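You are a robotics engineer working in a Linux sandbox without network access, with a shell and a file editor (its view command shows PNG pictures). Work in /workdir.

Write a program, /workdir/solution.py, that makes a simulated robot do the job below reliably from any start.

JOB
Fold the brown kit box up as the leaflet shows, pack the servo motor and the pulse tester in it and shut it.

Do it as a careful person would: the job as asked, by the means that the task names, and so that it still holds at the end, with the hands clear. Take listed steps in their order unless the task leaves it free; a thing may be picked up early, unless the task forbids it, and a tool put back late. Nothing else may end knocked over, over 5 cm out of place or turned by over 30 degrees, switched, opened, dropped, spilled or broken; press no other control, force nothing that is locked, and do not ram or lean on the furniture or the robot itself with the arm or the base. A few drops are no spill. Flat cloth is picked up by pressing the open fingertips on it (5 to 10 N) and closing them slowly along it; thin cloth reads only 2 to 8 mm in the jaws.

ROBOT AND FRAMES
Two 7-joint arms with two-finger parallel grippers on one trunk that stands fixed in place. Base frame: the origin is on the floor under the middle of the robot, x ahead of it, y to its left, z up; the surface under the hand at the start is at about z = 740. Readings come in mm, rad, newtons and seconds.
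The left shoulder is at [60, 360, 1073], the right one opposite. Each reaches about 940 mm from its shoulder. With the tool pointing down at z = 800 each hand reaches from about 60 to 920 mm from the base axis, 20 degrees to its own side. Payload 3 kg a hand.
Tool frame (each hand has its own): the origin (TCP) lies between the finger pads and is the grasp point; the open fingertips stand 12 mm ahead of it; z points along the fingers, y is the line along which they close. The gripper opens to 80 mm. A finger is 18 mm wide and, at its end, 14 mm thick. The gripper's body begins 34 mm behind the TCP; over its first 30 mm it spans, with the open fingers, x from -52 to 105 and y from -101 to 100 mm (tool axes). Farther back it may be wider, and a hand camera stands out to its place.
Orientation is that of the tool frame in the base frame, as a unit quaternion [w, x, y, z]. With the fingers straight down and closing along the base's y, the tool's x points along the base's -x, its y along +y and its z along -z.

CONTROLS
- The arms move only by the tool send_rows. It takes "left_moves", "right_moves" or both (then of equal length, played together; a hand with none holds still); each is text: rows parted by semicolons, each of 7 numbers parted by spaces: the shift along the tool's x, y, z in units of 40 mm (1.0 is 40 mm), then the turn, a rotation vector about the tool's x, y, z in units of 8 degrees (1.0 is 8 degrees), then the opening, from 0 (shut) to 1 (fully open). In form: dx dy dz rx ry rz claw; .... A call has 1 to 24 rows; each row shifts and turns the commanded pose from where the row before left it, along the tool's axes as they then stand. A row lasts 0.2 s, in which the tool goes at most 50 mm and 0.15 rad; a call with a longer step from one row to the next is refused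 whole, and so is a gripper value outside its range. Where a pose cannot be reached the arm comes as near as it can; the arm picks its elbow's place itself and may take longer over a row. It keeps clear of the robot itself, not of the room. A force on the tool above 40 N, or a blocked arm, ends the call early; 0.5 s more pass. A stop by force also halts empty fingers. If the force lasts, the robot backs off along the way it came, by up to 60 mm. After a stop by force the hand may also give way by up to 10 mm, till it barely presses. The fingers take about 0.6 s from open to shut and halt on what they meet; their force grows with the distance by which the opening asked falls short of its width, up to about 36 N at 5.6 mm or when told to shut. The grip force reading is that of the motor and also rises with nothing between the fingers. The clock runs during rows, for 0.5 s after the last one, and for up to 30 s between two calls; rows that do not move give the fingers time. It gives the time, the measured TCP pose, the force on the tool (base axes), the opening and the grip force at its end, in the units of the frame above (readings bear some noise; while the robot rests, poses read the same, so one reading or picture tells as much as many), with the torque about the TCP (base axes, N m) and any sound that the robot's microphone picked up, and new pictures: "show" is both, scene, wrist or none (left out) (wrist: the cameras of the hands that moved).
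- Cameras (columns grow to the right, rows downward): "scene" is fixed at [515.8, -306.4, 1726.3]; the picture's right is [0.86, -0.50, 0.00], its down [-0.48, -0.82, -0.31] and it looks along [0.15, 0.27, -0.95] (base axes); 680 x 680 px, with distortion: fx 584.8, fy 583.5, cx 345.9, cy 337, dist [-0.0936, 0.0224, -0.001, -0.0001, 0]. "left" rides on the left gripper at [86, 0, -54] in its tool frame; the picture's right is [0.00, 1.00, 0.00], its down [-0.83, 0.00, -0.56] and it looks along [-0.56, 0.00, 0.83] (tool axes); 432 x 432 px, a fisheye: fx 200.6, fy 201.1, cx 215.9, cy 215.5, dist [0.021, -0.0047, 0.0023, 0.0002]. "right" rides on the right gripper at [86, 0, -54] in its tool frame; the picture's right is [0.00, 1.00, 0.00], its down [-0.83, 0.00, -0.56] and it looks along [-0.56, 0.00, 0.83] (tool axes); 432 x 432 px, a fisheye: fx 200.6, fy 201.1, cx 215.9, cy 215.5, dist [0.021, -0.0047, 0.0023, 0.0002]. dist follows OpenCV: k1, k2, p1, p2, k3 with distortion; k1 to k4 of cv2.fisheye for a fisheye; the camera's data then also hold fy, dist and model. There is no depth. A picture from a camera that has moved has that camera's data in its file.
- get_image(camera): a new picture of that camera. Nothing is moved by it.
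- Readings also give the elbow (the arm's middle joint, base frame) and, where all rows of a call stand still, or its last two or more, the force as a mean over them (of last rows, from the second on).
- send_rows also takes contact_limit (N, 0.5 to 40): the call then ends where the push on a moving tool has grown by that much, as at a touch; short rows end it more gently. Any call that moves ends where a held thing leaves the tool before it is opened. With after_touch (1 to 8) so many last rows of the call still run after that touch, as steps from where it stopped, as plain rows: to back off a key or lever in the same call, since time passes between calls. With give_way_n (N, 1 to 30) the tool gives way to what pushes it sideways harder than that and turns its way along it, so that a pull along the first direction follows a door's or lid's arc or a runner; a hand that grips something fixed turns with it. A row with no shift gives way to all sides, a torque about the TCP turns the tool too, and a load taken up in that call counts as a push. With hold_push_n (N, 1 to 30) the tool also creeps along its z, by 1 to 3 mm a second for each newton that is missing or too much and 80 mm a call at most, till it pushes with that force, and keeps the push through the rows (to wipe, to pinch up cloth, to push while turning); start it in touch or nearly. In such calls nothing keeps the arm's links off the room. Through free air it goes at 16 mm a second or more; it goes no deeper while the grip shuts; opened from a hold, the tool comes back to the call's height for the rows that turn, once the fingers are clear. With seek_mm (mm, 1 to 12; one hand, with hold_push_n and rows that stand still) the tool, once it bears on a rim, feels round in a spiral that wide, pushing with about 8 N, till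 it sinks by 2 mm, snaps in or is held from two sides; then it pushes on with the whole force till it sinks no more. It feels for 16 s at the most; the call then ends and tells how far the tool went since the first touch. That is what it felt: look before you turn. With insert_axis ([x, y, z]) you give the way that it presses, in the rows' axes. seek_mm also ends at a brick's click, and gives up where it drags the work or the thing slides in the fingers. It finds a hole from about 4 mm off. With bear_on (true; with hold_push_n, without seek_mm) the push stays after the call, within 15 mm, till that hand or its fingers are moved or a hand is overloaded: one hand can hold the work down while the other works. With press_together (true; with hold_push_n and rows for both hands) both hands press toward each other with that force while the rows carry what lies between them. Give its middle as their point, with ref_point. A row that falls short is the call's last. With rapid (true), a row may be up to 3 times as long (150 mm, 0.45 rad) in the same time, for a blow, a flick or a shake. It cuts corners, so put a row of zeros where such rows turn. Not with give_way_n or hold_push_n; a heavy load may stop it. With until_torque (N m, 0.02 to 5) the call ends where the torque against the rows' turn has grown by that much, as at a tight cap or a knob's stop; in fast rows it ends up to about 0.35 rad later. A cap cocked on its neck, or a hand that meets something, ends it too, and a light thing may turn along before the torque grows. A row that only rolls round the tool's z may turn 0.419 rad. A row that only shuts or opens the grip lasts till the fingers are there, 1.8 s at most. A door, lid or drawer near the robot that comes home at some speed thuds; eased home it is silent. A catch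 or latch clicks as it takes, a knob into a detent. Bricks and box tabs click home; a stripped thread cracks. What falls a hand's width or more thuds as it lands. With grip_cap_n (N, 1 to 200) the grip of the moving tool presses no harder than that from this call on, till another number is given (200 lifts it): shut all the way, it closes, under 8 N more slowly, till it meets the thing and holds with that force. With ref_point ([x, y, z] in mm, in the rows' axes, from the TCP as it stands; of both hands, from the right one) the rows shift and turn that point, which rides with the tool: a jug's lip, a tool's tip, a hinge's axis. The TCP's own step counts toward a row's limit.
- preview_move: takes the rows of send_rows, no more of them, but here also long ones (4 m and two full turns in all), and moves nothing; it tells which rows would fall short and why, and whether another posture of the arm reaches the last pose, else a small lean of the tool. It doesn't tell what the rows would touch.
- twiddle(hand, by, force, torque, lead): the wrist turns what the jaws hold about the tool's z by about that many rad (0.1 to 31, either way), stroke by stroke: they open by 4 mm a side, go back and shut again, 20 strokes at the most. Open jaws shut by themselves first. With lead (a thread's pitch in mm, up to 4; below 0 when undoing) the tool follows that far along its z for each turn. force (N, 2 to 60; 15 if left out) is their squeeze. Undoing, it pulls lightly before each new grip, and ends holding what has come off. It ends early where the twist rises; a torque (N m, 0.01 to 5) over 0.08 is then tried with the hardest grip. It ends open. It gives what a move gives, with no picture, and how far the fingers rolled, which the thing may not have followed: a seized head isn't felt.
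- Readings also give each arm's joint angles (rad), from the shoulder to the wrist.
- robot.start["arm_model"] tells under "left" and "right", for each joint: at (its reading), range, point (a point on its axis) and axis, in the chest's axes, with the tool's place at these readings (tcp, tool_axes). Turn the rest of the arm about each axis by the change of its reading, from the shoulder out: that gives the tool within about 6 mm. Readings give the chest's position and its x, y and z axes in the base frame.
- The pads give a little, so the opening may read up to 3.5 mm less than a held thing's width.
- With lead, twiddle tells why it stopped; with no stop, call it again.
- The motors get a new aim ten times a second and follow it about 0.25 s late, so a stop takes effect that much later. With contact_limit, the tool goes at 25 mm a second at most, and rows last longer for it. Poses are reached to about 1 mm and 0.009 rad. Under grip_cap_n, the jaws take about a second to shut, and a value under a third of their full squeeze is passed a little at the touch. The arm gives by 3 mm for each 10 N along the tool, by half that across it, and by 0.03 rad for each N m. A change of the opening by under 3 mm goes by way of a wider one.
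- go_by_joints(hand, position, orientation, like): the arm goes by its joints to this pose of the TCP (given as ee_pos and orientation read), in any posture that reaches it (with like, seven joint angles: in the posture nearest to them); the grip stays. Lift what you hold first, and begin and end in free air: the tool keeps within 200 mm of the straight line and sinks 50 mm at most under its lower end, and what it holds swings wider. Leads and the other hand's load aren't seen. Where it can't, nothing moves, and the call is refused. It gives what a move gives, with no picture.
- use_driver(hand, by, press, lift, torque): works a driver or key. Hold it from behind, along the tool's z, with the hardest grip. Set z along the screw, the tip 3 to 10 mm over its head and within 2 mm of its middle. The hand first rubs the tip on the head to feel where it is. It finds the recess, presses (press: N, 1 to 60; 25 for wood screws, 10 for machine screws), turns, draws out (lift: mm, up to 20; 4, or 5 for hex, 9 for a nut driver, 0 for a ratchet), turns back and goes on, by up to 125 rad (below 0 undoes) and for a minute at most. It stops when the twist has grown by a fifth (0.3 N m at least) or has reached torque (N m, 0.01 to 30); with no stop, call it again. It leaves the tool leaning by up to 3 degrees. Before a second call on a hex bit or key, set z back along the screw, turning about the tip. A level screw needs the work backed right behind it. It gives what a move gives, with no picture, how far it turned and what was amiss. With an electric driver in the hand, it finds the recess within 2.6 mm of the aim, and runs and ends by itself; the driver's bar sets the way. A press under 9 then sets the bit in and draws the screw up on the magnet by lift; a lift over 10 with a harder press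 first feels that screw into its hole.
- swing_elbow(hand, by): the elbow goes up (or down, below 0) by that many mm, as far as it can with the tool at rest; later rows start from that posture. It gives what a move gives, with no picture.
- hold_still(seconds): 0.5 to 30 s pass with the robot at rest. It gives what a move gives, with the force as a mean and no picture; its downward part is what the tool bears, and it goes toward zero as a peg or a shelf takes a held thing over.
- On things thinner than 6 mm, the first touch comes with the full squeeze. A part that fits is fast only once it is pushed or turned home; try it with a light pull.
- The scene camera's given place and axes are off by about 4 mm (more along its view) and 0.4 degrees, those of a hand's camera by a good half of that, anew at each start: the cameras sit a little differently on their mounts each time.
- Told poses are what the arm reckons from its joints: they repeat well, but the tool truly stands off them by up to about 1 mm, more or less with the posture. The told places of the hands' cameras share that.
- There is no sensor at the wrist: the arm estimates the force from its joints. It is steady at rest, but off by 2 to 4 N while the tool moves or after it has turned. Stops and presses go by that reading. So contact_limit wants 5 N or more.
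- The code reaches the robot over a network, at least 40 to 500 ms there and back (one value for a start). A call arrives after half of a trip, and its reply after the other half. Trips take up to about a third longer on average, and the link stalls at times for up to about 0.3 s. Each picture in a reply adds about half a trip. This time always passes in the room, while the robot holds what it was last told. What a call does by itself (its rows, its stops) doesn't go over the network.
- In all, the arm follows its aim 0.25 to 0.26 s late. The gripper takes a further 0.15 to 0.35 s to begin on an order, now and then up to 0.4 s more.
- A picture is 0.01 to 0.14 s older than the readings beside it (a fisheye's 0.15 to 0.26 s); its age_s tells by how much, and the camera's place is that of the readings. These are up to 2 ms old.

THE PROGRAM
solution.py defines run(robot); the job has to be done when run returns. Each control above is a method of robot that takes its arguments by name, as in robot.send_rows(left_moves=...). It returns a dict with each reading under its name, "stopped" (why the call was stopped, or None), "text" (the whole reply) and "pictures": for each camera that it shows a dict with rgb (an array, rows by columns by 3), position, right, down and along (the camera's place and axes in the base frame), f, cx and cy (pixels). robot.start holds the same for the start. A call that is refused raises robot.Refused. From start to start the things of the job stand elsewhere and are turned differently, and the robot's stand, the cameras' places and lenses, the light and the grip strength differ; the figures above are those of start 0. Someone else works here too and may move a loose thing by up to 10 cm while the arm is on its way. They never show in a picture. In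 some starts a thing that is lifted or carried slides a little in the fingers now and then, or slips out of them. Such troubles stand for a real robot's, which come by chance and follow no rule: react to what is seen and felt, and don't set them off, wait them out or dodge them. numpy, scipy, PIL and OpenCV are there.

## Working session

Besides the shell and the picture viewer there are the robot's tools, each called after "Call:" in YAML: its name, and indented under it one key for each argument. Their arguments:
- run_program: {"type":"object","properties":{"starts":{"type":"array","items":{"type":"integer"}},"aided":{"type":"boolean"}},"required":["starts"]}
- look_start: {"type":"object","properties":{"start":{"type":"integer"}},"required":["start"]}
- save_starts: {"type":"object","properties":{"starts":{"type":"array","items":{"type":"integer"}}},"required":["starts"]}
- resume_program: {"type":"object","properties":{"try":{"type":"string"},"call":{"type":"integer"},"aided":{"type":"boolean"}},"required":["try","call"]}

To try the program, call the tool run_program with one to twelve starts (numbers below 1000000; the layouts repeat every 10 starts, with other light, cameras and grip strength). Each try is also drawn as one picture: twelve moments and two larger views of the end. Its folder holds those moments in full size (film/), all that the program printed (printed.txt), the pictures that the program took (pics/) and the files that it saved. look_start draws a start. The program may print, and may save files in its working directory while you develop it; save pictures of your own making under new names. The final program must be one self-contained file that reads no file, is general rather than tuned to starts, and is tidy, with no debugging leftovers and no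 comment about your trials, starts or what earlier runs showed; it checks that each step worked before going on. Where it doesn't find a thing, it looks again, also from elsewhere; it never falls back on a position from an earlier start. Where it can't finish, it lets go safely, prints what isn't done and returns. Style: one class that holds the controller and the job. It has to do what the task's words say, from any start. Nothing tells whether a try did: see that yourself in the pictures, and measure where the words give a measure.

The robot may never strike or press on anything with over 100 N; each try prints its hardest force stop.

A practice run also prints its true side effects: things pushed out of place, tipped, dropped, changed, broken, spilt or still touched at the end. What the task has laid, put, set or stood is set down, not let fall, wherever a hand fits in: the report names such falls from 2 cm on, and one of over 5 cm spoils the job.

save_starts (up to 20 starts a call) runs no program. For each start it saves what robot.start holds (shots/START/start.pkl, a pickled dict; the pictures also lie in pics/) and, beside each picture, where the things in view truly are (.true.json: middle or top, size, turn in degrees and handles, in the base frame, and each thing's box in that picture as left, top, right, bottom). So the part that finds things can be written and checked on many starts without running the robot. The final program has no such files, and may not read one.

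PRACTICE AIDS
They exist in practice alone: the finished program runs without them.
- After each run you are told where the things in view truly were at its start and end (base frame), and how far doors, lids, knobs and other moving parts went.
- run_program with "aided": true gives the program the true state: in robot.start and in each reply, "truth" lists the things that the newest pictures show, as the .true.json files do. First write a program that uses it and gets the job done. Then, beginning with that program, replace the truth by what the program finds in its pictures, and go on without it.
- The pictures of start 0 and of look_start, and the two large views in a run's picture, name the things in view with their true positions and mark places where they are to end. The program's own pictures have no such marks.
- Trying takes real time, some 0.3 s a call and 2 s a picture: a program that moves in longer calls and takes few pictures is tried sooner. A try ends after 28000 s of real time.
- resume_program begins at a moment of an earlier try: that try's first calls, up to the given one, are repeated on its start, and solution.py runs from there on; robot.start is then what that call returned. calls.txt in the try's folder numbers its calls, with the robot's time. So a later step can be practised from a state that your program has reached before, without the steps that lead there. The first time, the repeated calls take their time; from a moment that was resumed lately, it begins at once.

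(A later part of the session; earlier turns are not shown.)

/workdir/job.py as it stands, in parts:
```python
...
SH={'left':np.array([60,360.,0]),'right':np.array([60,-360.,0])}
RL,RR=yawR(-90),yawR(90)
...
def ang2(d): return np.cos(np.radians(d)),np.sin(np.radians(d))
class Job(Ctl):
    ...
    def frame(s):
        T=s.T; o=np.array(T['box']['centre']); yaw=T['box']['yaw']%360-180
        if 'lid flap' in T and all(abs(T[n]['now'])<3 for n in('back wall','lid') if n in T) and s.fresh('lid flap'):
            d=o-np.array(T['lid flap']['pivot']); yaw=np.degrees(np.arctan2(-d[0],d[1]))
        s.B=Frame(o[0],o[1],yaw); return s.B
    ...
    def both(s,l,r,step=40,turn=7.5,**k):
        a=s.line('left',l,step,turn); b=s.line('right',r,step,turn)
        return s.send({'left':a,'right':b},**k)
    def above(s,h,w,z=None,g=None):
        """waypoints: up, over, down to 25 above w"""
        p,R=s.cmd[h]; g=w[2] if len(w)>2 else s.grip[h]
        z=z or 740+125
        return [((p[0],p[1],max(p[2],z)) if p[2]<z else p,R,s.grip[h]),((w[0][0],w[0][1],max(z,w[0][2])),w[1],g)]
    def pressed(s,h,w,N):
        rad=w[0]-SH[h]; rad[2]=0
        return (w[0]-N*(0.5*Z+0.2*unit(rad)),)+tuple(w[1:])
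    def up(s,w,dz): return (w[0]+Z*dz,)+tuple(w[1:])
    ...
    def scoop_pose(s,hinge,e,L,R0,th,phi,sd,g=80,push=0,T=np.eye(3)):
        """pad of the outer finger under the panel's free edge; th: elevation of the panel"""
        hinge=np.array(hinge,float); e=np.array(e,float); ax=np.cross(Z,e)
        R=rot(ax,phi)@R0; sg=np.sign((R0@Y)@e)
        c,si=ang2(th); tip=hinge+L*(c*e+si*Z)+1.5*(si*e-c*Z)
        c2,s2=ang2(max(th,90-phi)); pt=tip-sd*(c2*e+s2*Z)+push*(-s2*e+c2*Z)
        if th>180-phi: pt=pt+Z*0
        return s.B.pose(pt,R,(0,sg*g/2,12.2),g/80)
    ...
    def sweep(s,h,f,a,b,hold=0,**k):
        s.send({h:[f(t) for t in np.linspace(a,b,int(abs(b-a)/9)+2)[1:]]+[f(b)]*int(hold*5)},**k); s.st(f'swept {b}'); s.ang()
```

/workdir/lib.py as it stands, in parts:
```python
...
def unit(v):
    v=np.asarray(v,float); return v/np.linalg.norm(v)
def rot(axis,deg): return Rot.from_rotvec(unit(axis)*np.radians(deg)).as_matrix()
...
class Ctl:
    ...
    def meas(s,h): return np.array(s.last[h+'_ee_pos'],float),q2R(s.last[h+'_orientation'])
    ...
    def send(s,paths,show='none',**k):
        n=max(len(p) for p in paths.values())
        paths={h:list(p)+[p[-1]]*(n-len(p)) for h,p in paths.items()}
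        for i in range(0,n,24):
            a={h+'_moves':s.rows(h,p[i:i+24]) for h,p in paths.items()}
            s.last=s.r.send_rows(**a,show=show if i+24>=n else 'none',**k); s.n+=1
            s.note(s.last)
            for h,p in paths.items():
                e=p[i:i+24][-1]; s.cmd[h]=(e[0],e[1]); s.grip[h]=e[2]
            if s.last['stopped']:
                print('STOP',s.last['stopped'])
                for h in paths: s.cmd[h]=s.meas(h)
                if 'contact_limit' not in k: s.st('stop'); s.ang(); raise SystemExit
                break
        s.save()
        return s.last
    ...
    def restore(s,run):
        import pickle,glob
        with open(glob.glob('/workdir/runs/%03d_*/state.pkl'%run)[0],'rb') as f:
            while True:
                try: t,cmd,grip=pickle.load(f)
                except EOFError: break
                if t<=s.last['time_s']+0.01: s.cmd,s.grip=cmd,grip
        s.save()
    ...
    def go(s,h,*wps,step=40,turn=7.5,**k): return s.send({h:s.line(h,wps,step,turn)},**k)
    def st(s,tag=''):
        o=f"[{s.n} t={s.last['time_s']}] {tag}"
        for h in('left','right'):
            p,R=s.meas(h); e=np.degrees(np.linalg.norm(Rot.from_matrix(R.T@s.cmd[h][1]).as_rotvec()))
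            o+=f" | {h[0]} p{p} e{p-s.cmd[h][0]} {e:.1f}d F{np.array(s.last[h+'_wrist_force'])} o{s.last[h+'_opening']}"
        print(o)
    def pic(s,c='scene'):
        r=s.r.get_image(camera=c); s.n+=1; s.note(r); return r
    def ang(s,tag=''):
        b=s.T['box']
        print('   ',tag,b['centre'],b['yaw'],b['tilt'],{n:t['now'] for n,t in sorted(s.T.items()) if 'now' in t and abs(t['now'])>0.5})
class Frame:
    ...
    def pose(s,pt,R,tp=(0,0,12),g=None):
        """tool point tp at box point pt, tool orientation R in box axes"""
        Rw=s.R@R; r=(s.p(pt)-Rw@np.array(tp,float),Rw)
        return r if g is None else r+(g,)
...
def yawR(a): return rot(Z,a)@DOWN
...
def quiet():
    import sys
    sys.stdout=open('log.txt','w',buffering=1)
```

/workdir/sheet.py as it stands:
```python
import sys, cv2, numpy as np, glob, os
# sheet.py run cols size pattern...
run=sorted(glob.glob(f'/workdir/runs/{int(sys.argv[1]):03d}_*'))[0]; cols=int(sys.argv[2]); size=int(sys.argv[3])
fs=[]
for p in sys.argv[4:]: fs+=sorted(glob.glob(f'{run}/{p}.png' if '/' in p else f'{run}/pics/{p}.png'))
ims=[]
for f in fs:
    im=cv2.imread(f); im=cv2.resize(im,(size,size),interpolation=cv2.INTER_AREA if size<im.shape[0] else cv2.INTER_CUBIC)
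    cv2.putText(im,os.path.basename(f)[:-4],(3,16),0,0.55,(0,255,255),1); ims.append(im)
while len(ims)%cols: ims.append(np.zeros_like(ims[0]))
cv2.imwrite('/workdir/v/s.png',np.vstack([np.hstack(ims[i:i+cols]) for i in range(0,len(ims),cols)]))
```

```bash
cd /workdir; cat runs/012*/log.txt; cat runs/012*/calls.txt | cut -c1-100
```

```text
[2 t=6.6] caged | l p[689.7  83.  752.9] e[0.6 2.3 0.4] 0.4d F[1.6 8.6 0.5] o0.0 | r p[ 664.  -458.7  752.6] e[ 0.2 -1.6  0.1] 0.3d F[ 2.9 -7.4 -0.5] o0.0
     [680.0, -113.0, 742.0] 177.0 0 {}
[3 t=9.3] moved | l p[580.9  83.3 752.6] e[0.9 2.4 0.1] 0.2d F[2.8 5.9 1. ] o0.0 | r p[ 580.8 -459.   752.3] e[ 0.8 -1.5 -0.2] 0.3d F[ 2.6 -6.1  0.9] o0.0
     [581.0, -113.0, 742.0] -180.0 0 {}
[4 t=11.1] let go | l p[579.8  92.7 862.2] e[-0.2  0.3  0. ] 0.2d F[ 2.1  3.6 -1.2] o0.0 | r p[ 580.5 -468.6  861.8] e[ 0.5  0.4 -0.4] 0.2d F[ 3.4 -1.7 -2.1] o0.0
     [581.0, -113.0, 742.0] -180.0 0 {}
[6 t=17.6] tilted | l p[550.  -55.4 757.2] e[ 1.  -1.7  5.9] 0.4d F[2.2 2.8 8.7] o79.8 | r p[ 679.8 -171.2  768.4] e[ 0.4 -0.2  1.3] 0.2d F[ 3.6 -3.9  0.5] o79.7
     [580.0, -113.0, 748.0] -180.0 9 {}
[7 t=20.1] touch | l p[549.9 -55.5 757.2] e[ 0.9 -1.8  5.9] 0.2d F[2.5 2.6 8.9] o79.7 | r p[ 664.9 -170.9  771.7] e[-0.2  0.1 -0. ] 0.2d F[ 3.4 -2.3  1.2] o79.8
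     [580.0, -113.0, 748.0] -180.0 9 {}
[8 t=22.1] flat | l p[551.8 -55.6 756.4] e[ 2.2 -3.4 12.2] 1.7d F[ 0.7  2.6 20.6] o79.7 | r p[ 660.2 -170.8  777.8] e[-0.5  0.2 -1.2] 0.3d F[ 3.3 -2.2 -5.8] o79.9
     [580.0, -113.0, 745.0] 180.0 2 {'back wall': -1.6, 'front wall': 1.6, 'left side': 29.7, 'lid': -0.6}
[9 t=25.5] swept 90 | l p[551.7 -55.7 755.5] e[ 2.1 -3.5 11.3] 1.4d F[ 0.8  2.3 20.1] o79.7 | r p[ 628.6 -171.9  802. ] e[ 0.9 -0.9  0.5] 0.4d F[ 8.  -2.9 -3.7] o79.9
     [579.0, -113.0, 743.0] 179.0 1 {'front wall': 1.3, 'left side': 85.3}
[10 t=27.3] swept 120 | l p[551.6 -55.7 755.2] e[ 2.  -3.5 11. ] 0.8d F[ 2.2  2.  18.3] o79.7 | r p[ 611.8 -171.3  798.1] e[ 2.  -0.3  1.7] 0.6d F[ 7.3 -4.9  1.5] o79.9
     [579.0, -113.0, 742.0] 179.0 0 {'front wall': 1.3, 'left side': 113.7}
[11 t=30.9] swept 145 | l p[551.5 -55.6 755.2] e[ 1.9 -3.4 11. ] 0.5d F[ 1.6  1.7 17.8] o79.7 | r p[ 603.8 -170.7  793.7] e[2.2 0.3 4. ] 1.0d F[ 5.5 -2.9  7.1] o79.7
     [578.0, -113.0, 741.0] 179.0 0 {'front wall': 0.8, 'left back ear': -3.4, 'left front ear': -3.4, 'left side': 136.2}
[12 t=34.1] swept 70 | l p[551.4 -55.5 755.2] e[ 1.8 -3.3 11. ] 0.5d F[ 0.7  2.1 18.6] o79.7 | r p[ 643.  -170.8  803.7] e[-0.2  0.2  0.2] 0.4d F[ 2.1 -2.6  0.5] o79.8
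     [578.0, -113.0, 742.0] 179.0 0 {'front wall': 0.8, 'left back ear': -1.1, 'left front ear': -1.1, 'left side': 75.9}
[13 t=35.4] off | l p[551.4 -55.5 755.2] e[ 1.8 -3.3 11. ] 0.5d F[ 2.4  1.5 16.8] o79.7 | r p[ 651.3 -172.1  864.1] e[ 0.1 -1.1  0.6] 0.4d F[ 2.9 -2.4 -0.6] o79.8
     [578.0, -113.0, 742.0] 179.0 0 {'front wall': 0.8, 'left back ear': -1.1, 'left front ear': -1.1, 'left side': 75.9}
1 4.2 s send_rows
2 6.6 s send_rows
3 9.3 s send_rows
4 11.1 s send_rows
5 15.3 s send_rows
6 17.6 s send_rows
7 20.1 s send_rows
8 22.1 s send_rows
9 25.5 s send_rows
10 27.3 s send_rows
11 30.9 s send_rows
12 34.1 s send_rows
13 35.4 s send_rows
```

```bash
cd /workdir; ls runs/012*/pics; python3 sheet.py 12 3 430 '006_*' '011_*' '013_*'
```

```text
000_left.json
000_left.png
000_right.json
000_right.png
000_scene.json
000_scene.png
005_left.json
005_left.png
005_right.json
005_right.png
005_scene.json
005_scene.png
007_left.json
007_left.png
007_right.json
007_right.png
007_scene.json
007_scene.png
009_left.json
009_left.png
009_right.json
009_right.png
009_scene.json
009_scene.png
013_right.json
013_right.png
013_scene.json
013_scene.png
015_right.json
015_right.png
015_scene.json
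015_scene.png
```

View /workdir/v/s.png

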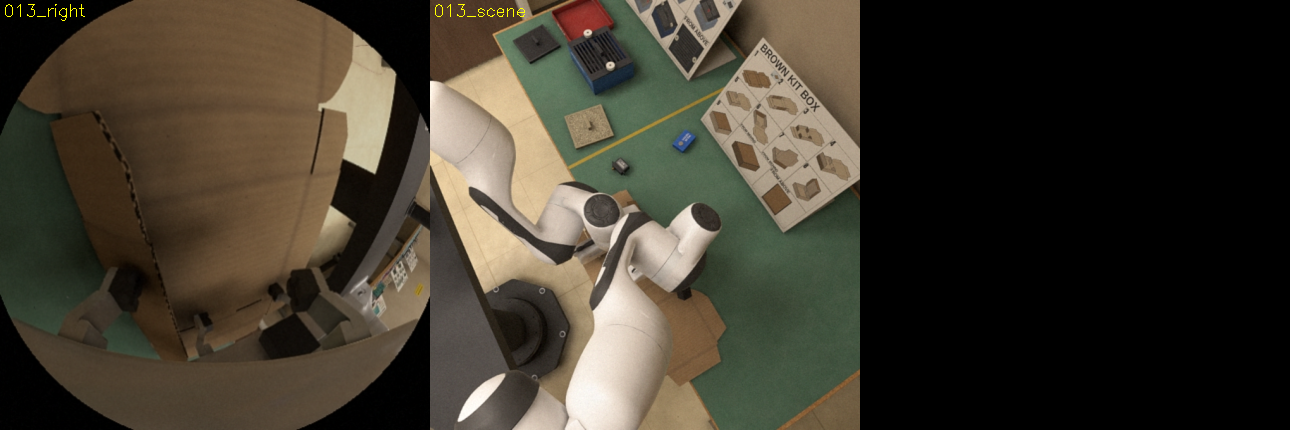

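```bash
cd /workdir; cat >> job.py <<'E'
    def hold(s,h,u,v,R,g,N=22):
        w=s.B.pose((u,v,3),R,(0,0,12.2),g/80)
        return s.above(h,w)+[s.up(w,8)],[w,s.pressed(h,w,N)]
    def near(s,uh,L,vs,holdw,phi=25,lean=0):
        RS=rot(X,lean)@RR
        def sp(th,ph=phi,push=2): return s.scoop_pose((-uh,vs,1.5),-X,L,RS,th,ph,14 if th<60 else 12,push=push)
        w=sp(0,push=-8)
        s.both(holdw[0],s.above('right',w)+[s.up(w,30)])
        s.both(holdw[1],[s.up(w,15),w],step=8); s.st('ready'); s.ang()
        return sp
    def ear(s,h,su,sv,gap=20):
        """su: sign of u of the side, sv: sign of v of the ear"""
        R=RL if h=='left' else RR
        def P(a,n,g,z=20):
            # a along the flat ear, n = inner finger's pad, inward of the wall
            return s.B.pose((su*(81.5-(n-g/2)),sv*(83+a),z),R,(0,0,12.2),g/80)
        w=P(35,-42,44)
        s.go(h,*s.above(h,w,z=740+90),w)
        s.go(h,P(34,0,44),P(26,18,44),P(12,27,44),P(-20,27,44),P(-20,gap-1.5,gap),P(-20,gap-1.5,gap),P(-20,gap-1.5,gap),step=12); s.st('pinched'); s.ang()
        s.go(h,P(-20,27,44),P(-20,27,44),P(-5,29,44,30),P(10,29,44,75),step=20); s.st('ear'); s.ang()
    def front_pose(s,th,phi=25,push=2,u=-58):
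        """x face of the left hand's far finger under the inner wall"""
        R=rot(X,-phi)@RL
        if th<=100: hinge=np.array([u,86.5,1.5]); L=101.5; el=th
        else: hinge=np.array([u,84,50.]); L=52; el=th+10*(180-th)/80
        c,si=ang2(el); tip=hinge+L*(c*Y+si*Z)+1.5*(si*Y-c*Z)
        c2,s2=ang2(max(el,90-phi)); pt=tip-15*(c2*Y+s2*Z)+push*(-s2*Y+c2*Z)
        return s.B.pose(pt,R,(-9,47,12.2),1)
E
cat > solution.py <<'E'
import sys
sys.path.insert(0,'/workdir')
from job import *
def run(robot):
    quiet()
    c=Job(robot); c.restore(12); c.B=Frame(581,-113,0); c.E=36
    f=lambda th,ph=25: c.scoop_pose((81.5,-58,1.5),X,48,RR,th,ph,12,push=2)
    c.sweep('right',f,120,155,hold=2)
    c.sweep('right',f,155,70)
    p,R=c.cmd['right']; c.go('right',(p+(8,0,60),R)); c.st('off'); c.ang()
    c.frame()
    f=c.near(81.5,48,-62,c.hold('left',5,97,yawR(-180),80))
    c.sweep('right',f,0,90)
    c.sweep('right',f,90,155,hold=2,show='both')
    c.sweep('right',f,155,70)
    p,R=c.cmd['right']; c.go('right',(p+(-8,0,60),R)); c.st('off'); c.ang()
    c.frame()
    c.ear('right',-1,-1); c.ear('right',1,-1); c.pic('right'); c.ang()
    c.frame()
    a,b=c.hold('right',0,-58,RR,80)
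    w=c.B.pose((0,140,110),RL,g=1)
    c.both(c.above('left',w),a); c.go('right',*b,step=6,show='both'); c.st('held'); c.ang()
    c.frame()
    c.ear('left',1,1); c.ear('left',-1,1); c.pic('left'); c.ang()
E
```

```text
(no output)
```

Call:
resume_program:
  try: "runs/012_start0"
  call: 10
  aided: true

```text
start 0: the program ran to its end; ended at 74 s after 19 calls; force stops 1, the hardest at 40 N; side effects: kit box left side is still touched; picture: runs/013_start0/film.png
truly, at the start (base frame, mm): brown kit box middle [680.0, -113.0, 741.0], turned 177.0 degrees; servo motor middle [675.0, 140.0, 750.0], turned 103.0 degrees; brown kit box inside top [680.0, -115.0, 743.0], turned 177.0 degrees; pulse tester middle [881.0, 118.0, 750.0], turned -160.0 degrees; brown kit box right back ear middle [569.0, -218.0, 741.0], turned to 0.0 degrees (shut 90.0, open 0.0); brown kit box right lid wing middle [574.0, -328.0, 741.0], turned to 0.0 degrees (shut 90.0, open 0.0); brown kit box lid middle [670.0, -329.0, 741.0], turned to 0.0 degrees (shut 90.0, open 0.0); brown kit box back wall middle [675.0, -224.0, 741.0], turned to -0.0 degrees (shut 90.0, open 0.0); brown kit box right side middle [574.0, -108.0, 741.0], turned to 0.0 degrees (shut 90.0, open 0.0); brown kit box lid flap middle [666.0, -430.0, 741.0], turned to 0.0 degrees (shut 90.0, open 0.0); brown kit box left lid wing middle [765.0, -336.0, 741.0], turned to 0.0 degrees (shut 90.0, open 0.0); brown kit box left back ear middle [780.0, -228.0, 741.0], turned to 0.0 degrees (shut 90.0, open 0.0); clogged carbon filter middle [660.0, 310.0, 754.0], turned -99.0 degrees; brown kit box right front ear middle [579.0, 4.0, 741.0], turned to -0.0 degrees (shut 90.0, open 0.0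); brown kit box left side middle [785.0, -118.0, 741.0], turned to 0.0 degrees (shut 90.0, open 0.0); brown kit box front wall middle [685.0, -2.0, 741.0], turned to -0.0 degrees (shut 90.0, open 0.0)
truly, at the end (base frame, mm): brown kit box middle [605.0, -106.0, 742.0], turned 172.0 degrees; servo motor middle [675.0, 140.0, 750.0], turned 103.0 degrees; brown kit box inside top [605.0, -107.0, 743.0], turned 172.0 degrees; pulse tester middle [881.0, 118.0, 750.0], turned -160.0 degrees; brown kit box left side middle [710.0, -120.0, 742.0], turned to 0.4 degrees (shut 90.0, open 0.0); brown kit box left front ear middle [725.0, -9.0, 742.0], turned to 1.1 degrees (shut 90.0, open 0.0); brown kit box front wall middle [620.0, 4.0, 742.0], turned to 0.7 degrees (shut 90.0, open 0.0); brown kit box wall top middle [624.0, 31.0, 742.0], turned to -0.0 degrees (shut 90.0, open 0.0); brown kit box left back ear middle [695.0, -229.0, 742.0], turned to 0.5 degrees (shut 90.0, open 0.0); brown kit box inner wall middle [628.0, 58.0, 742.0], turned to -0.0 degrees (shut 90.0, open 0.0); brown kit box back wall middle [590.0, -215.0, 742.0], turned to 0.0 degrees (shut 90.0, open 0.0); brown kit box right side middle [501.0, -91.0, 742.0], turned to -0.0 degrees (shut 90.0, open 0.0); brown kit box right front ear middle [516.0, 20.0, 742.0], turned to 0.0 degrees (shut 90.0, open 0.0); brown kit box right back ear middle [486.0, -200.0, 742.0], turned to 0.0 degrees (shut 90.0, open 0.0); brown kit box left lid wing middle [670.0, -336.0, 742.0], turned to 1.4 degrees (shut 90.0, open 0.0); brown kit box lid middle [576.0, -320.0, 742.0], turned to -0.0 degrees (shut 90.0, open 0.0)
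truly, parts that move: brown kit box right back ear turns from 90 (shut) to 0 (open) degrees: 0 at the start, 0 to 0.1 on the way, 0 at the end; brown kit box right lid wing turns from 90 (shut) to 0 (open) degrees: 0 at the start, 0 to 0 on the way, 0 at the end; brown kit box lid turns from 90 (shut) to 0 (open) degrees: 0 at the start, -0.6 to 0 on the way, -0 at the end; brown kit box back wall turns from 90 (shut) to 0 (open) degrees: -0 at the start, -1.6 to 0.1 on the way, 0 at the end; brown kit box right side turns from 90 (shut) to 0 (open) degrees: 0 at the start, 0 to 0 on the way, -0 at the end; brown kit box lid flap turns from 90 (shut) to 0 (open) degrees: 0 at the start, 0 to 0 on the way, -0 at the end; brown kit box left lid wing turns from 90 (shut) to 0 (open) degrees: 0 at the start, 0 to 1.4 on the way, 1.4 at the end; brown kit box left back ear turns from 90 (shut) to 0 (open) degrees: 0 at the start, -14.3 to 0.5 on the way, 0.5 at the end
```

```bash
cd /workdir; cat runs/013*/log.txt; tail -1 runs/013*/calls.txt; ls runs/013*/pics/*.png
```

```text
[1 t=31.1] swept 155 | l p[551.1 -55.4 755.3] e[ 1.5 -3.2 11.1] 0.5d F[ 1.9  1.1 17.7] o79.7 | r p[ 601.5 -170.3  790.8] e[2.9 0.7 6.6] 1.3d F[ 4.5 -3.5 12.3] o79.2
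     [578.0, -113.0, 741.0] 179.0 0 {'front wall': 0.8, 'left back ear': -14.3, 'left front ear': -14.3, 'left side': 141.4}
[2 t=34.0] swept 70 | l p[551.1 -55.4 755.3] e[ 1.5 -3.2 11.1] 0.5d F[ 0.8  2.1 18.4] o79.7 | r p[ 643.2 -171.2  803.3] e[-0.  -0.2 -0.2] 0.3d F[ 2.5 -3.   0.5] o79.8
     [578.0, -113.0, 742.0] 179.0 0 {'front wall': 0.7, 'left back ear': -0.8, 'left front ear': -0.9, 'left side': 77.9}
[3 t=35.4] off | l p[551.1 -55.4 755.3] e[ 1.5 -3.2 11.1] 0.5d F[ 0.9  2.1 18.9] o79.7 | r p[ 651.5 -171.1  863.6] e[ 0.3 -0.1  0.1] 0.4d F[ 2.8 -2.6 -0.1] o79.8
     [578.0, -113.0, 742.0] 179.0 0 {'front wall': 0.7, 'left back ear': -0.8, 'left front ear': -0.9, 'left side': 77.9}
[5 t=38.7] ready | l p[546.5 -56.6 789.7] e[-34.6 -43.1  45.5] 91.2d F[ 0.4  3.6 -0.3] o79.8 | r p[ 584.  -171.2  840. ] e[106.8   2.   88.1] 35.6d F[ 2.6 -2.  -0.5] o79.8
     [578.0, -113.0, 741.0] 179.0 0 {'front wall': 0.7, 'left back ear': -0.8, 'left front ear': -0.9, 'left side': 77.9}
[6 t=41.8] swept 90 | l p[546.6 -56.4 789.8] e[-34.5 -42.9  45.6] 91.2d F[ 1.7  3.  -0.2] o79.8 | r p[ 655.  -171.9  854.4] e[128.    2.2  48.9] 35.7d F[ 1.9 -2.1 -0.3] o79.8
     [578.0, -113.0, 741.0] 179.0 0 {'front wall': 0.7, 'left back ear': -0.8, 'left front ear': -0.9, 'left side': 77.9}
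[7 t=46.4] swept 155 | l p[546.6 -56.5 789.7] e[-34.5 -43.   45.5] 91.2d F[ 0.9  3.4 -1. ] o79.8 | r p[ 669.6 -172.1  818.9] e[110.2   2.6  34.7] 35.7d F[ 2.6 -1.8 -1.2] o79.8
     [578.0, -113.0, 741.0] 179.0 0 {'front wall': 0.7, 'left back ear': -0.8, 'left front ear': -0.9, 'left side': 77.9}
[8 t=49.8] swept 70 | l p[546.6 -56.5 789.7] e[-34.5 -43.   45.5] 91.2d F[ 1.9  4.  -0.1] o79.8 | r p[ 643.8 -171.7  860.2] e[129.1   2.2  56.7] 35.6d F[ 2.4 -1.9 -0.8] o79.8
     [578.0, -113.0, 741.0] 179.0 0 {'front wall': 0.7, 'left back ear': -0.8, 'left front ear': -0.9, 'left side': 77.9}
[9 t=51.1] off | l p[546.7 -56.3 789.7] e[-34.4 -42.8  45.5] 91.2d F[ 1.6  3.6 -0.5] o79.8 | r p[ 672.7 -172.   914. ] e[166.    1.9  50.5] 35.7d F[ 2.6 -1.5 -0.9] o79.8
     [578.0, -113.0, 741.0] 179.0 0 {'front wall': 0.7, 'left back ear': -0.8, 'left front ear': -0.9, 'left side': 77.9}
[11 t=57.3] pinched | l p[546.6 -56.5 789.7] e[-34.5 -43.   45.5] 91.2d F[ 2.3  3.  -0.3] o79.8 | r p[ 617. -173.  841.] e[113.1   1.7  68.8] 35.7d F[ 2.5 -1.9 -1.2] o19.7
     [578.0, -113.0, 741.0] 179.0 0 {'front wall': 0.7, 'left back ear': -0.8, 'left front ear': -0.9, 'left side': 77.9}
[12 t=59.5] ear | l p[546.6 -56.2 789.7] e[-34.5 -42.7  45.5] 91.2d F[ 2.3  3.1 -0.5] o79.8 | r p[ 648.1 -203.5  887.3] e[146.2   1.2  60.1] 35.7d F[ 3.6 -2.7 -0.5] o43.8
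     [578.0, -113.0, 741.0] 179.0 0 {'front wall': 0.7, 'left back ear': -0.8, 'left front ear': -0.9, 'left side': 77.9}
[14 t=65.4] pinched | l p[546.9 -55.9 789.8] e[-34.2 -42.4  45.6] 91.2d F[ 2.4  2.7 -0.5] o79.8 | r p[ 658.2 -158.   881.1] e[  8.3  19.3 108.9] 35.7d F[ 3.5 -2.8  1.1] o19.7
     [578.0, -113.0, 741.0] 179.0 0 {'front wall': 0.7, 'left back ear': -0.8, 'left front ear': -0.9, 'left side': 77.9}
[15 t=67.5] ear | l p[546.8 -56.1 790. ] e[-34.3 -42.6  45.8] 91.2d F[1.5 3.  0.1] o79.8 | r p[ 691.2 -188.2  925.6] e[40.3 19.1 98.4] 35.6d F[ 2.  -1.9 -0.3] o43.8
     [578.0, -113.0, 741.0] 179.0 0 {'front wall': 0.7, 'left back ear': -0.8, 'left front ear': -0.9, 'left side': 77.9}
     [578.0, -113.0, 741.0] 179.0 0 {'front wall': 0.7, 'left back ear': -0.8, 'left front ear': -0.9, 'left side': 77.9}
[18 t=71.3] held | l p[546.4 -55.9 820.2] e[-34.  -82.9 -44.8] 1.2d F[ 0.6  3.2 -0.8] o79.8 | r p[ 691.8 -191.2  935.3] e[118.9 -18.7 191.1] 35.7d F[ 2.7 -2.8  1.2] o79.8
     [578.0, -113.0, 741.0] 179.0 0 {'front wall': 0.7, 'left back ear': -0.8, 'left front ear': -0.9, 'left side': 77.9}
STOP stopped in row 7 (left hand): the force on the tool passed its limit at 40 N (the readings are from after the stop); the commanded pose is now the measured one
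[19 t=74.2] stop | l p[694.5 -78.1 755.5] e[0. 0. 0.] 0.0d F[0.9 3.2 1.2] o43.7 | r p[ 691.6 -190.9  934.9] e[118.7 -18.4 190.7] 35.7d F[ 3.2 -4.2  0.3] o79.8
     [605.0, -106.0, 742.0] 172.0 0 {'front wall': 0.7, 'left front ear': 1.1, 'left lid wing': 1.4}
29 74.2 s send_rows
runs/013_start0/pics/024_right.png
runs/013_start0/pics/024_scene.png
runs/013_start0/pics/036_right.png
runs/013_start0/pics/038_right.png
runs/013_start0/pics/038_scene.png
```

```bash
cd /workdir; ls runs/013*/ runs/013*/film; sed -n 11,18p runs/013*/calls.txt; python3 sheet.py 13 2 600 'film/0[5-6]*' 2>/dev/null || true; head -c 600 runs/013*/printed.txt
```

```text
runs/013_start0/:
calls.txt
film
film.png
log.txt
pics
printed.txt
solution.py
state.pkl

runs/013_start0/film:
00_0s.png
01_7s.png
02_15s.png
03_22s.png
04_27s.png
05_34s.png
06_46s.png
07_54s.png
08_59s.png
09_65s.png
10_71s.png
11_74s.png
11 31.1 s send_rows
12 34.0 s send_rows
13 35.4 s send_rows
14 37.0 s send_rows
15 38.7 s send_rows
16 41.8 s send_rows
17 46.4 s send_rows
18 49.8 s send_rows
```

View /workdir/runs/013_start0/film.png

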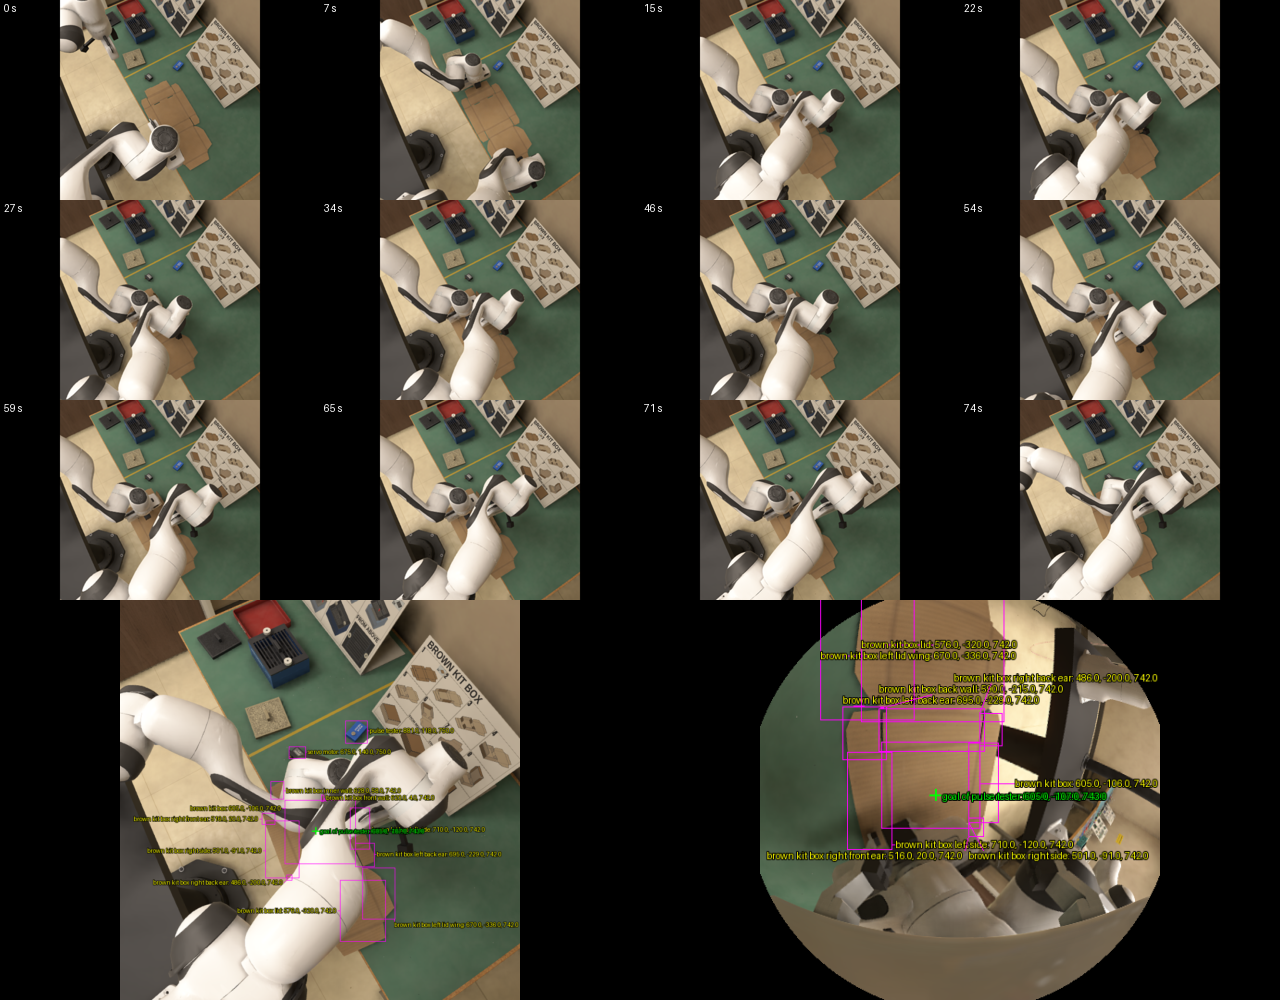

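```bash
cd /workdir; python3 - <<'E'
s=open('lib.py').read()
s=s.replace("""            if s.last['stopped']:
""","""            far=[h for h in paths if np.linalg.norm(s.meas(h)[0]-s.cmd[h][0])>22 or np.linalg.norm(Rot.from_matrix(s.meas(h)[1].T@s.cmd[h][1]).as_rotvec())>0.1]
            first=s.last['text'].split('time_s')[0].strip()
            if first not in s.seen: s.seen.add(first); print('   TEXT',first[:400].replace('\\n',' | '))
            if far and not s.last['stopped']:
                s.st('SHORT'); raise SystemExit
            if s.last['stopped']:
""")
s=s.replace("s.T={};","s.T={}; s.seen=set();")
open('lib.py','w').write(s)
E
cat > solution.py <<'E'
import sys
sys.path.insert(0,'/workdir')
from job import *
def run(robot):
    quiet()
    c=Job(robot); c.restore(13); c.E=36
    c.frame()
    try: f=c.near(81.5,48,-62,c.hold('left',5,97,yawR(-180),80))
    finally: print(c.last['text'][:1500])
E
```

```text
(no output)
```

Call:
resume_program:
  try: "runs/013_start0"
  call: 13
  aided: true

```text
start 0: the program ran to its end; ended at 37 s after 1 calls; force stops 0; side effects: none; picture: runs/014_start0/film.png
truly, at the start (base frame, mm): brown kit box middle [680.0, -113.0, 741.0], turned 177.0 degrees; servo motor middle [675.0, 140.0, 750.0], turned 103.0 degrees; brown kit box inside top [680.0, -115.0, 743.0], turned 177.0 degrees; pulse tester middle [881.0, 118.0, 750.0], turned -160.0 degrees; brown kit box right back ear middle [569.0, -218.0, 741.0], turned to 0.0 degrees (shut 90.0, open 0.0); brown kit box right lid wing middle [574.0, -328.0, 741.0], turned to 0.0 degrees (shut 90.0, open 0.0); brown kit box lid middle [670.0, -329.0, 741.0], turned to 0.0 degrees (shut 90.0, open 0.0); brown kit box back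 wall middle [675.0, -224.0, 741.0], turned to -0.0 degrees (shut 90.0, open 0.0); brown kit box right side middle [574.0, -108.0, 741.0], turned to 0.0 degrees (shut 90.0, open 0.0); brown kit box lid flap middle [666.0, -430.0, 741.0], turned to 0.0 degrees (shut 90.0, open 0.0); brown kit box left lid wing middle [765.0, -336.0, 741.0], turned to 0.0 degrees (shut 90.0, open 0.0); brown kit box left back ear middle [780.0, -228.0, 741.0], turned to 0.0 degrees (shut 90.0, open 0.0); clogged carbon filter middle [660.0, 310.0, 754.0], turned -99.0 degrees; brown kit box right front ear middle [579.0, 4.0, 741.0], turned to -0.0 degrees (shut 90.0, open 0.0); brown kit box left side middle [785.0, -118.0, 741.0], turned to 0.0 degrees (shut 90.0, open 0.0); brown kit box front wall middle [685.0, -2.0, 741.0], turned to -0.0 degrees (shut 90.0, open 0.0)
truly, at the end (base frame, mm): brown kit box middle [578.0, -113.0, 741.0], turned 179.0 degrees; servo motor middle [675.0, 140.0, 750.0], turned 103.0 degrees; brown kit box inside top [578.0, -115.0, 743.0], turned 179.0 degrees; pulse tester middle [881.0, 118.0, 750.0], turned -160.0 degrees; brown kit box front wall middle [580.0, -2.0, 742.0], turned to 0.7 degrees (shut 90.0, open 0.0); brown kit box wall top middle [580.0, 25.0, 742.0], turned to -0.0 degrees (shut 90.0, open 0.0); brown kit box right front ear middle [474.0, 1.0, 742.0], turned to 0.0 degrees (shut 90.0, open 0.0); brown kit box right side middle [473.0, -112.0, 741.0], turned to 0.0 degrees (shut 90.0, open 0.0); brown kit box inner wall middle [580.0, 52.0, 742.0], turned to -0.0 degrees (shut 90.0, open 0.0); brown kit box left back ear middle [664.0, -224.0, 765.0], turned to -0.8 degrees (shut 90.0, open 0.0); brown kit box left side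 middle [665.0, -114.0, 765.0], turned to 77.9 degrees (shut 90.0, open 0.0); brown kit box left front ear middle [667.0, -2.0, 765.0], turned to -0.9 degrees (shut 90.0, open 0.0); brown kit box back wall middle [577.0, -224.0, 742.0], turned to 0.1 degrees (shut 90.0, open 0.0); brown kit box right back ear middle [472.0, -222.0, 742.0], turned to 0.1 degrees (shut 90.0, open 0.0); brown kit box lid middle [576.0, -329.0, 742.0], turned to -0.1 degrees (shut 90.0, open 0.0); brown kit box left lid wing middle [671.0, -334.0, 742.0], turned to 0.0 degrees (shut 90.0, open 0.0)
truly, parts that move: brown kit box right back ear turns from 90 (shut) to 0 (open) degrees: 0 at the start, 0 to 0.1 on the way, 0.1 at the end; brown kit box right lid wing turns from 90 (shut) to 0 (open) degrees: 0 at the start, 0 to 0 on the way, 0 at the end; brown kit box lid turns from 90 (shut) to 0 (open) degrees: 0 at the start, -0.1 to 0 on the way, -0.1 at the end; brown kit box back wall turns from 90 (shut) to 0 (open) degrees: -0 at the start, -0 to 0.1 on the way, 0.1 at the end; brown kit box right side turns from 90 (shut) to 0 (open) degrees: 0 at the start, 0 to 0 on the way, 0 at the end; brown kit box lid flap turns from 90 (shut) to 0 (open) degrees: 0 at the start, 0 to 0 on the way, 0 at the end; brown kit box left lid wing turns from 90 (shut) to 0 (open) degrees: 0 at the start, 0 to 0 on the way, 0 at the end; brown kit box left back ear turns from 90 (shut) to 0 (open) degrees: 0 at the start, -14.3 to 0.1 on the way, -0.8 at the end
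```

```bash
cd /workdir; cat runs/014*/log.txt
```

```text
   TEXT 
[1 t=37.1] SHORT | l p[549.  -53.1 808.6] e[-35.7 -37.   45.4] 91.2d F[ 1.1  2.8 -1. ] o79.8 | r p[ 601.4 -171.6  864.8] e[124.2   1.6  82.9] 35.7d F[ 3.3 -1.8  0.2] o79.8
time_s: 37.1
left_ee_pos: [549.0, -53.1, 808.6]
left_orientation: [0.001, 0.706, 0.708, 0.001]
left_wrist_force: [1.1, 2.8, -1.0]
left_torque: [0.37, 0.54, 0.43]
left_opening: 79.8
left_gripper_force: 0.1
left_joint angles: [0.424, 0.677, 0.291, 1.845, -0.297, 0.661, -0.677]
left_elbow: [287.0, 232.0, 1270.1]
left hand out of reach, approached as far as the arm can: row 3 (row 3: the arm would meet the other arm; short by 26.0 mm and 0.0 rad)
right_ee_pos: [601.4, -171.6, 864.8]
right_orientation: [-0.068, -0.702, 0.706, 0.064]
right_wrist_force: [3.3, -1.8, 0.2]
right_torque: [0.01, 0.66, 0.2]
right_opening: 79.8
right_gripper_force: 0.1
right_joint angles: [-0.229, 0.529, 0.581, 1.977, -0.288, 0.916, -1.054]
right_elbow: [283.0, -366.0, 1311.0]
left joints allow a turn about the tool's z of: [3.316, -3.316]
right joints allow a turn about the tool's z of: [0.349, -1.571]
chest position: [-0.0, 0.0, 1073.1]
chest axes: [[1.0, -0.0001, 0.0001], [0.0001, 1.0, -0.0001], [-0.0001, 0.0001, 1.0]]
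```

```bash
cd /workdir; python3 - <<'E'
s=open('lib.py').read()
a=s.index("            far=[h for h"); b=s.index("            if s.last['stopped']:")
s=s[:a]+"""            extra=[l for l in s.last['text'].split('\\n') if not l.startswith(('time_s','left_','right_','chest','left joints','right joints','truth'))]
            if extra: print('   TEXT',' | '.join(extra)[:400])
            if 'out of reach' in s.last['text']:
                s.st('SHORT'); s.ang(); raise SystemExit
"""+s[b:]
open('lib.py','w').write(s)
s=open('job.py').read()
s+='''
    def park(s,h,dv=110,z=125):
        """straight up clear of the box, then away along the box"""
        p,R=s.cmd[h]; sg=1 if h=='left' else -1; d=s.B.R@Y*sg
        z1=max(p[2],740+72)
        return [((p[0],p[1],z1),R,s.grip[h]),(np.array([p[0],p[1],max(z1,740+z)])+d*dv,R,s.grip[h])]
    def arrive(s,h,w,dv=70,z=125):
        """turn to w's orientation off to the hand's own side, then come in over w"""
        sg=1 if h=='left' else -1; d=s.B.R@Y*sg; g=w[2] if len(w)>2 else s.grip[h]
        q=np.array([w[0][0],w[0][1],max(740+z,w[0][2])])
        return [(q+d*dv,w[1],g),(np.array([q[0],q[1],max(740+85,w[0][2])]),w[1],g)]
    def hold(s,h,u,v,R,g,N=22):
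        w=s.B.pose((u,v,3),R,(0,0,12.2),g/80)
        return s.arrive(h,w)+[s.up(w,8)],[w,s.pressed(h,w,N)]
    def near(s,uh,L,vs,holdw,phi=25,lean=0):
        RS=rot(X,lean)@RR
        def sp(th,ph=phi,push=2): return s.scoop_pose((-uh,vs,1.5),-X,L,RS,th,ph,14 if th<60 else 12,push=push)
        w=sp(0,push=-8)
        s.both(s.park('left'),s.park('right'))
        s.both(holdw[0],s.arrive('right',w)+[s.up(w,30)])
        s.both(holdw[1],[s.up(w,15),w],step=8); s.st('ready'); s.ang()
        return sp
'''
open('job.py','w').write(s)
E
cat > solution.py <<'E'
import sys
sys.path.insert(0,'/workdir')
from job import *
def run(robot):
    quiet()
    c=Job(robot); c.restore(13); c.E=36
    c.frame()
    f=c.near(81.5,48,-62,c.hold('left',5,97,yawR(-180),80))
    c.sweep('right',f,0,90)
    c.sweep('right',f,90,152,hold=2,show='both')
    c.sweep('right',f,152,70)
    p,R=c.cmd['right']; c.go('right',(p+(-8,0,60),R)); c.st('off'); c.ang()
    c.frame()
    c.ear('right',-1,-1); c.ear('right',1,-1); c.pic('right'); c.ang()
    c.frame()
    a,b=c.hold('right',0,-58,RR,80)
    w=c.B.pose((40,170,110),RL,g=1)
    c.both(c.park('left'),c.park('right',40))
    c.both([w],a); c.go('right',*b,step=6,show='both'); c.st('held'); c.ang()
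    c.frame()
    c.ear('left',1,1); c.ear('left',-1,1); c.pic('left'); c.ang()
E
```

```text
(no output)
```

Call:
resume_program:
  try: "runs/013_start0"
  call: 13
  aided: true

```text
start 0: the program ran to its end; ended at 44 s after 3 calls; force stops 1, the hardest at 40 N; side effects: kit box inner is still touched; picture: runs/015_start0/film.png
truly, at the start (base frame, mm): brown kit box middle [680.0, -113.0, 741.0], turned 177.0 degrees; servo motor middle [675.0, 140.0, 750.0], turned 103.0 degrees; brown kit box inside top [680.0, -115.0, 743.0], turned 177.0 degrees; pulse tester middle [881.0, 118.0, 750.0], turned -160.0 degrees; brown kit box right back ear middle [569.0, -218.0, 741.0], turned to 0.0 degrees (shut 90.0, open 0.0); brown kit box right lid wing middle [574.0, -328.0, 741.0], turned to 0.0 degrees (shut 90.0, open 0.0); brown kit box lid middle [670.0, -329.0, 741.0], turned to 0.0 degrees (shut 90.0, open 0.0); brown kit box back wall middle [675.0, -224.0, 741.0], turned to -0.0 degrees (shut 90.0, open 0.0); brown kit box right side middle [574.0, -108.0, 741.0], turned to 0.0 degrees (shut 90.0, open 0.0); brown kit box lid flap middle [666.0, -430.0, 741.0], turned to 0.0 degrees (shut 90.0, open 0.0); brown kit box left lid wing middle [765.0, -336.0, 741.0], turned to 0.0 degrees (shut 90.0, open 0.0); brown kit box left back ear middle [780.0, -228.0, 741.0], turned to 0.0 degrees (shut 90.0, open 0.0); clogged carbon filter middle [660.0, 310.0, 754.0], turned -99.0 degrees; brown kit box right front ear middle [579.0, 4.0, 741.0], turned to -0.0 degrees (shut 90.0, open 0.0); brown kit box left side middle [785.0, -118.0, 741.0], turned to 0.0 degrees (shut 90.0, open 0.0); brown kit box front wall middle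 [685.0, -2.0, 741.0], turned to -0.0 degrees (shut 90.0, open 0.0)
truly, at the end (base frame, mm): brown kit box middle [578.0, -113.0, 741.0], turned 179.0 degrees; servo motor middle [675.0, 140.0, 750.0], turned 103.0 degrees; brown kit box inside top [578.0, -115.0, 743.0], turned 179.0 degrees; pulse tester middle [881.0, 118.0, 750.0], turned -160.0 degrees; brown kit box front wall middle [580.0, -2.0, 741.0], turned to -0.0 degrees (shut 90.0, open 0.0); brown kit box wall top middle [580.0, 25.0, 741.0], turned to -0.0 degrees (shut 90.0, open 0.0); brown kit box right back ear middle [472.0, -222.0, 742.0], turned to 0.1 degrees (shut 90.0, open 0.0); brown kit box right side middle [473.0, -112.0, 741.0], turned to 0.0 degrees (shut 90.0, open 0.0); brown kit box inner wall middle [580.0, 52.0, 742.0], turned to 0.1 degrees (shut 90.0, open 0.0); brown kit box left front ear middle [667.0, -2.0, 765.0], turned to -0.9 degrees (shut 90.0, open 0.0); brown kit box right front ear middle [474.0, 1.0, 742.0], turned to 0.0 degrees (shut 90.0, open 0.0); brown kit box back wall middle [577.0, -224.0, 741.0], turned to 0.0 degrees (shut 90.0, open 0.0); brown kit box left side middle [665.0, -114.0, 765.0], turned to 77.8 degrees (shut 90.0, open 0.0); brown kit box right lid wing middle [480.0, -331.0, 742.0], turned to 0.0 degrees (shut 90.0, open 0.0); brown kit box lid middle [576.0, -329.0, 742.0], turned to -0.0 degrees (shut 90.0, open 0.0); brown kit box left back ear middle [664.0, -224.0, 765.0], turned to -0.8 degrees (shut 90.0, open 0.0)
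truly, parts that move: brown kit box right back ear turns from 90 (shut) to 0 (open) degrees: 0 at the start, 0 to 0.1 on the way, 0.1 at the end; brown kit box right lid wing turns from 90 (shut) to 0 (open) degrees: 0 at the start, 0 to 0 on the way, 0 at the end; brown kit box lid turns from 90 (shut) to 0 (open) degrees: 0 at the start, -0.1 to 0 on the way, -0 at the end; brown kit box back wall turns from 90 (shut) to 0 (open) degrees: -0 at the start, -0 to 0.1 on the way, 0 at the end; brown kit box right side turns from 90 (shut) to 0 (open) degrees: 0 at the start, 0 to 0 on the way, 0 at the end; brown kit box lid flap turns from 90 (shut) to 0 (open) degrees: 0 at the start, 0 to 0 on the way, -0 at the end; brown kit box left lid wing turns from 90 (shut) to 0 (open) degrees: 0 at the start, 0 to 0 on the way, 0 at the end; brown kit box left back ear turns from 90 (shut) to 0 (open) degrees: 0 at the start, -14.3 to 0.1 on the way, -0.8 at the end
```

```bash
cd /workdir; cat runs/015*/log.txt | cut -c1-330; tail -1 runs/015*/calls.txt; ls runs/015*/pics/*.png
```

```text
   TEXT stops so far: 1, the hardest at 40 N | stopped in row 3 (left hand): the force on the tool passed its limit at 40 N (the readings are from after the stop); the commanded pose is now the measured one
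STOP stopped in row 3 (left hand): the force on the tool passed its limit at 40 N (the readings are from after the stop); the commanded pose is now the measured one
[3 t=43.8] stop | l p[584.3 -15.9 755.4] e[0. 0. 0.] 0.0d F[0.5 4.7 2.2] o79.7 | r p[ 477.  -173.6  772.7] e[0. 0. 0.] 0.0d F[ 1.9 -1.8 -1.6] o79.8
     [578.0, -113.0, 741.0] 179.0 0 {'left back ear': -0.8, 'left front ear': -0.9, 'left side': 77.8}
16 43.8 s send_rowsls: cannot access 'runs/015*/pics/*.png': No such file or directory
```

```bash
cd /workdir; python3 - <<'E'
s=open('job.py').read()
s+='''
    def sunk(s,h,w,dz):
        rad=w[0]-SH[h]; rad[2]=0
        return (w[0]-dz*(Z+0.3*unit(rad)),)+tuple(w[1:])
    def hold(s,h,u,v,R,g):
        w=s.B.pose((u,v,3),R,(0,0,12.2),g/80)
        return s.arrive(h,w)+[s.up(w,8)],[s.up(w,2),s.sunk(h,w,1),s.sunk(h,w,4)]
    def bear(s,h,N=22):
        for _ in range(3):
            F=s.last[h+'_wrist_force'][2]
            if abs(F-N)<4: return
            give=np.clip((s.meas(h)[0][2]-s.cmd[h][0][2])/max(F,1),0.25,0.5)
            s.go(h,s.sunk(h,s.cmd[h],np.clip((N-F)*give,-5,6)),step=3); s.st('bear')
'''
s=s.replace("s.both(holdw[1],[s.up(w,15),w],step=8); s.st('ready'); s.ang()\n        return sp\n","s.both(holdw[1],[s.up(w,15),w],step=8); s.st('ready'); s.bear('left'); s.ang()\n        return sp\n")
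open('job.py','w').write(s)
s=open('solution.py').read()
s=s.replace("c.st('held');","c.st('held'); c.bear('right');")
open('solution.py','w').write(s)
E
```

```text
(no output)
```

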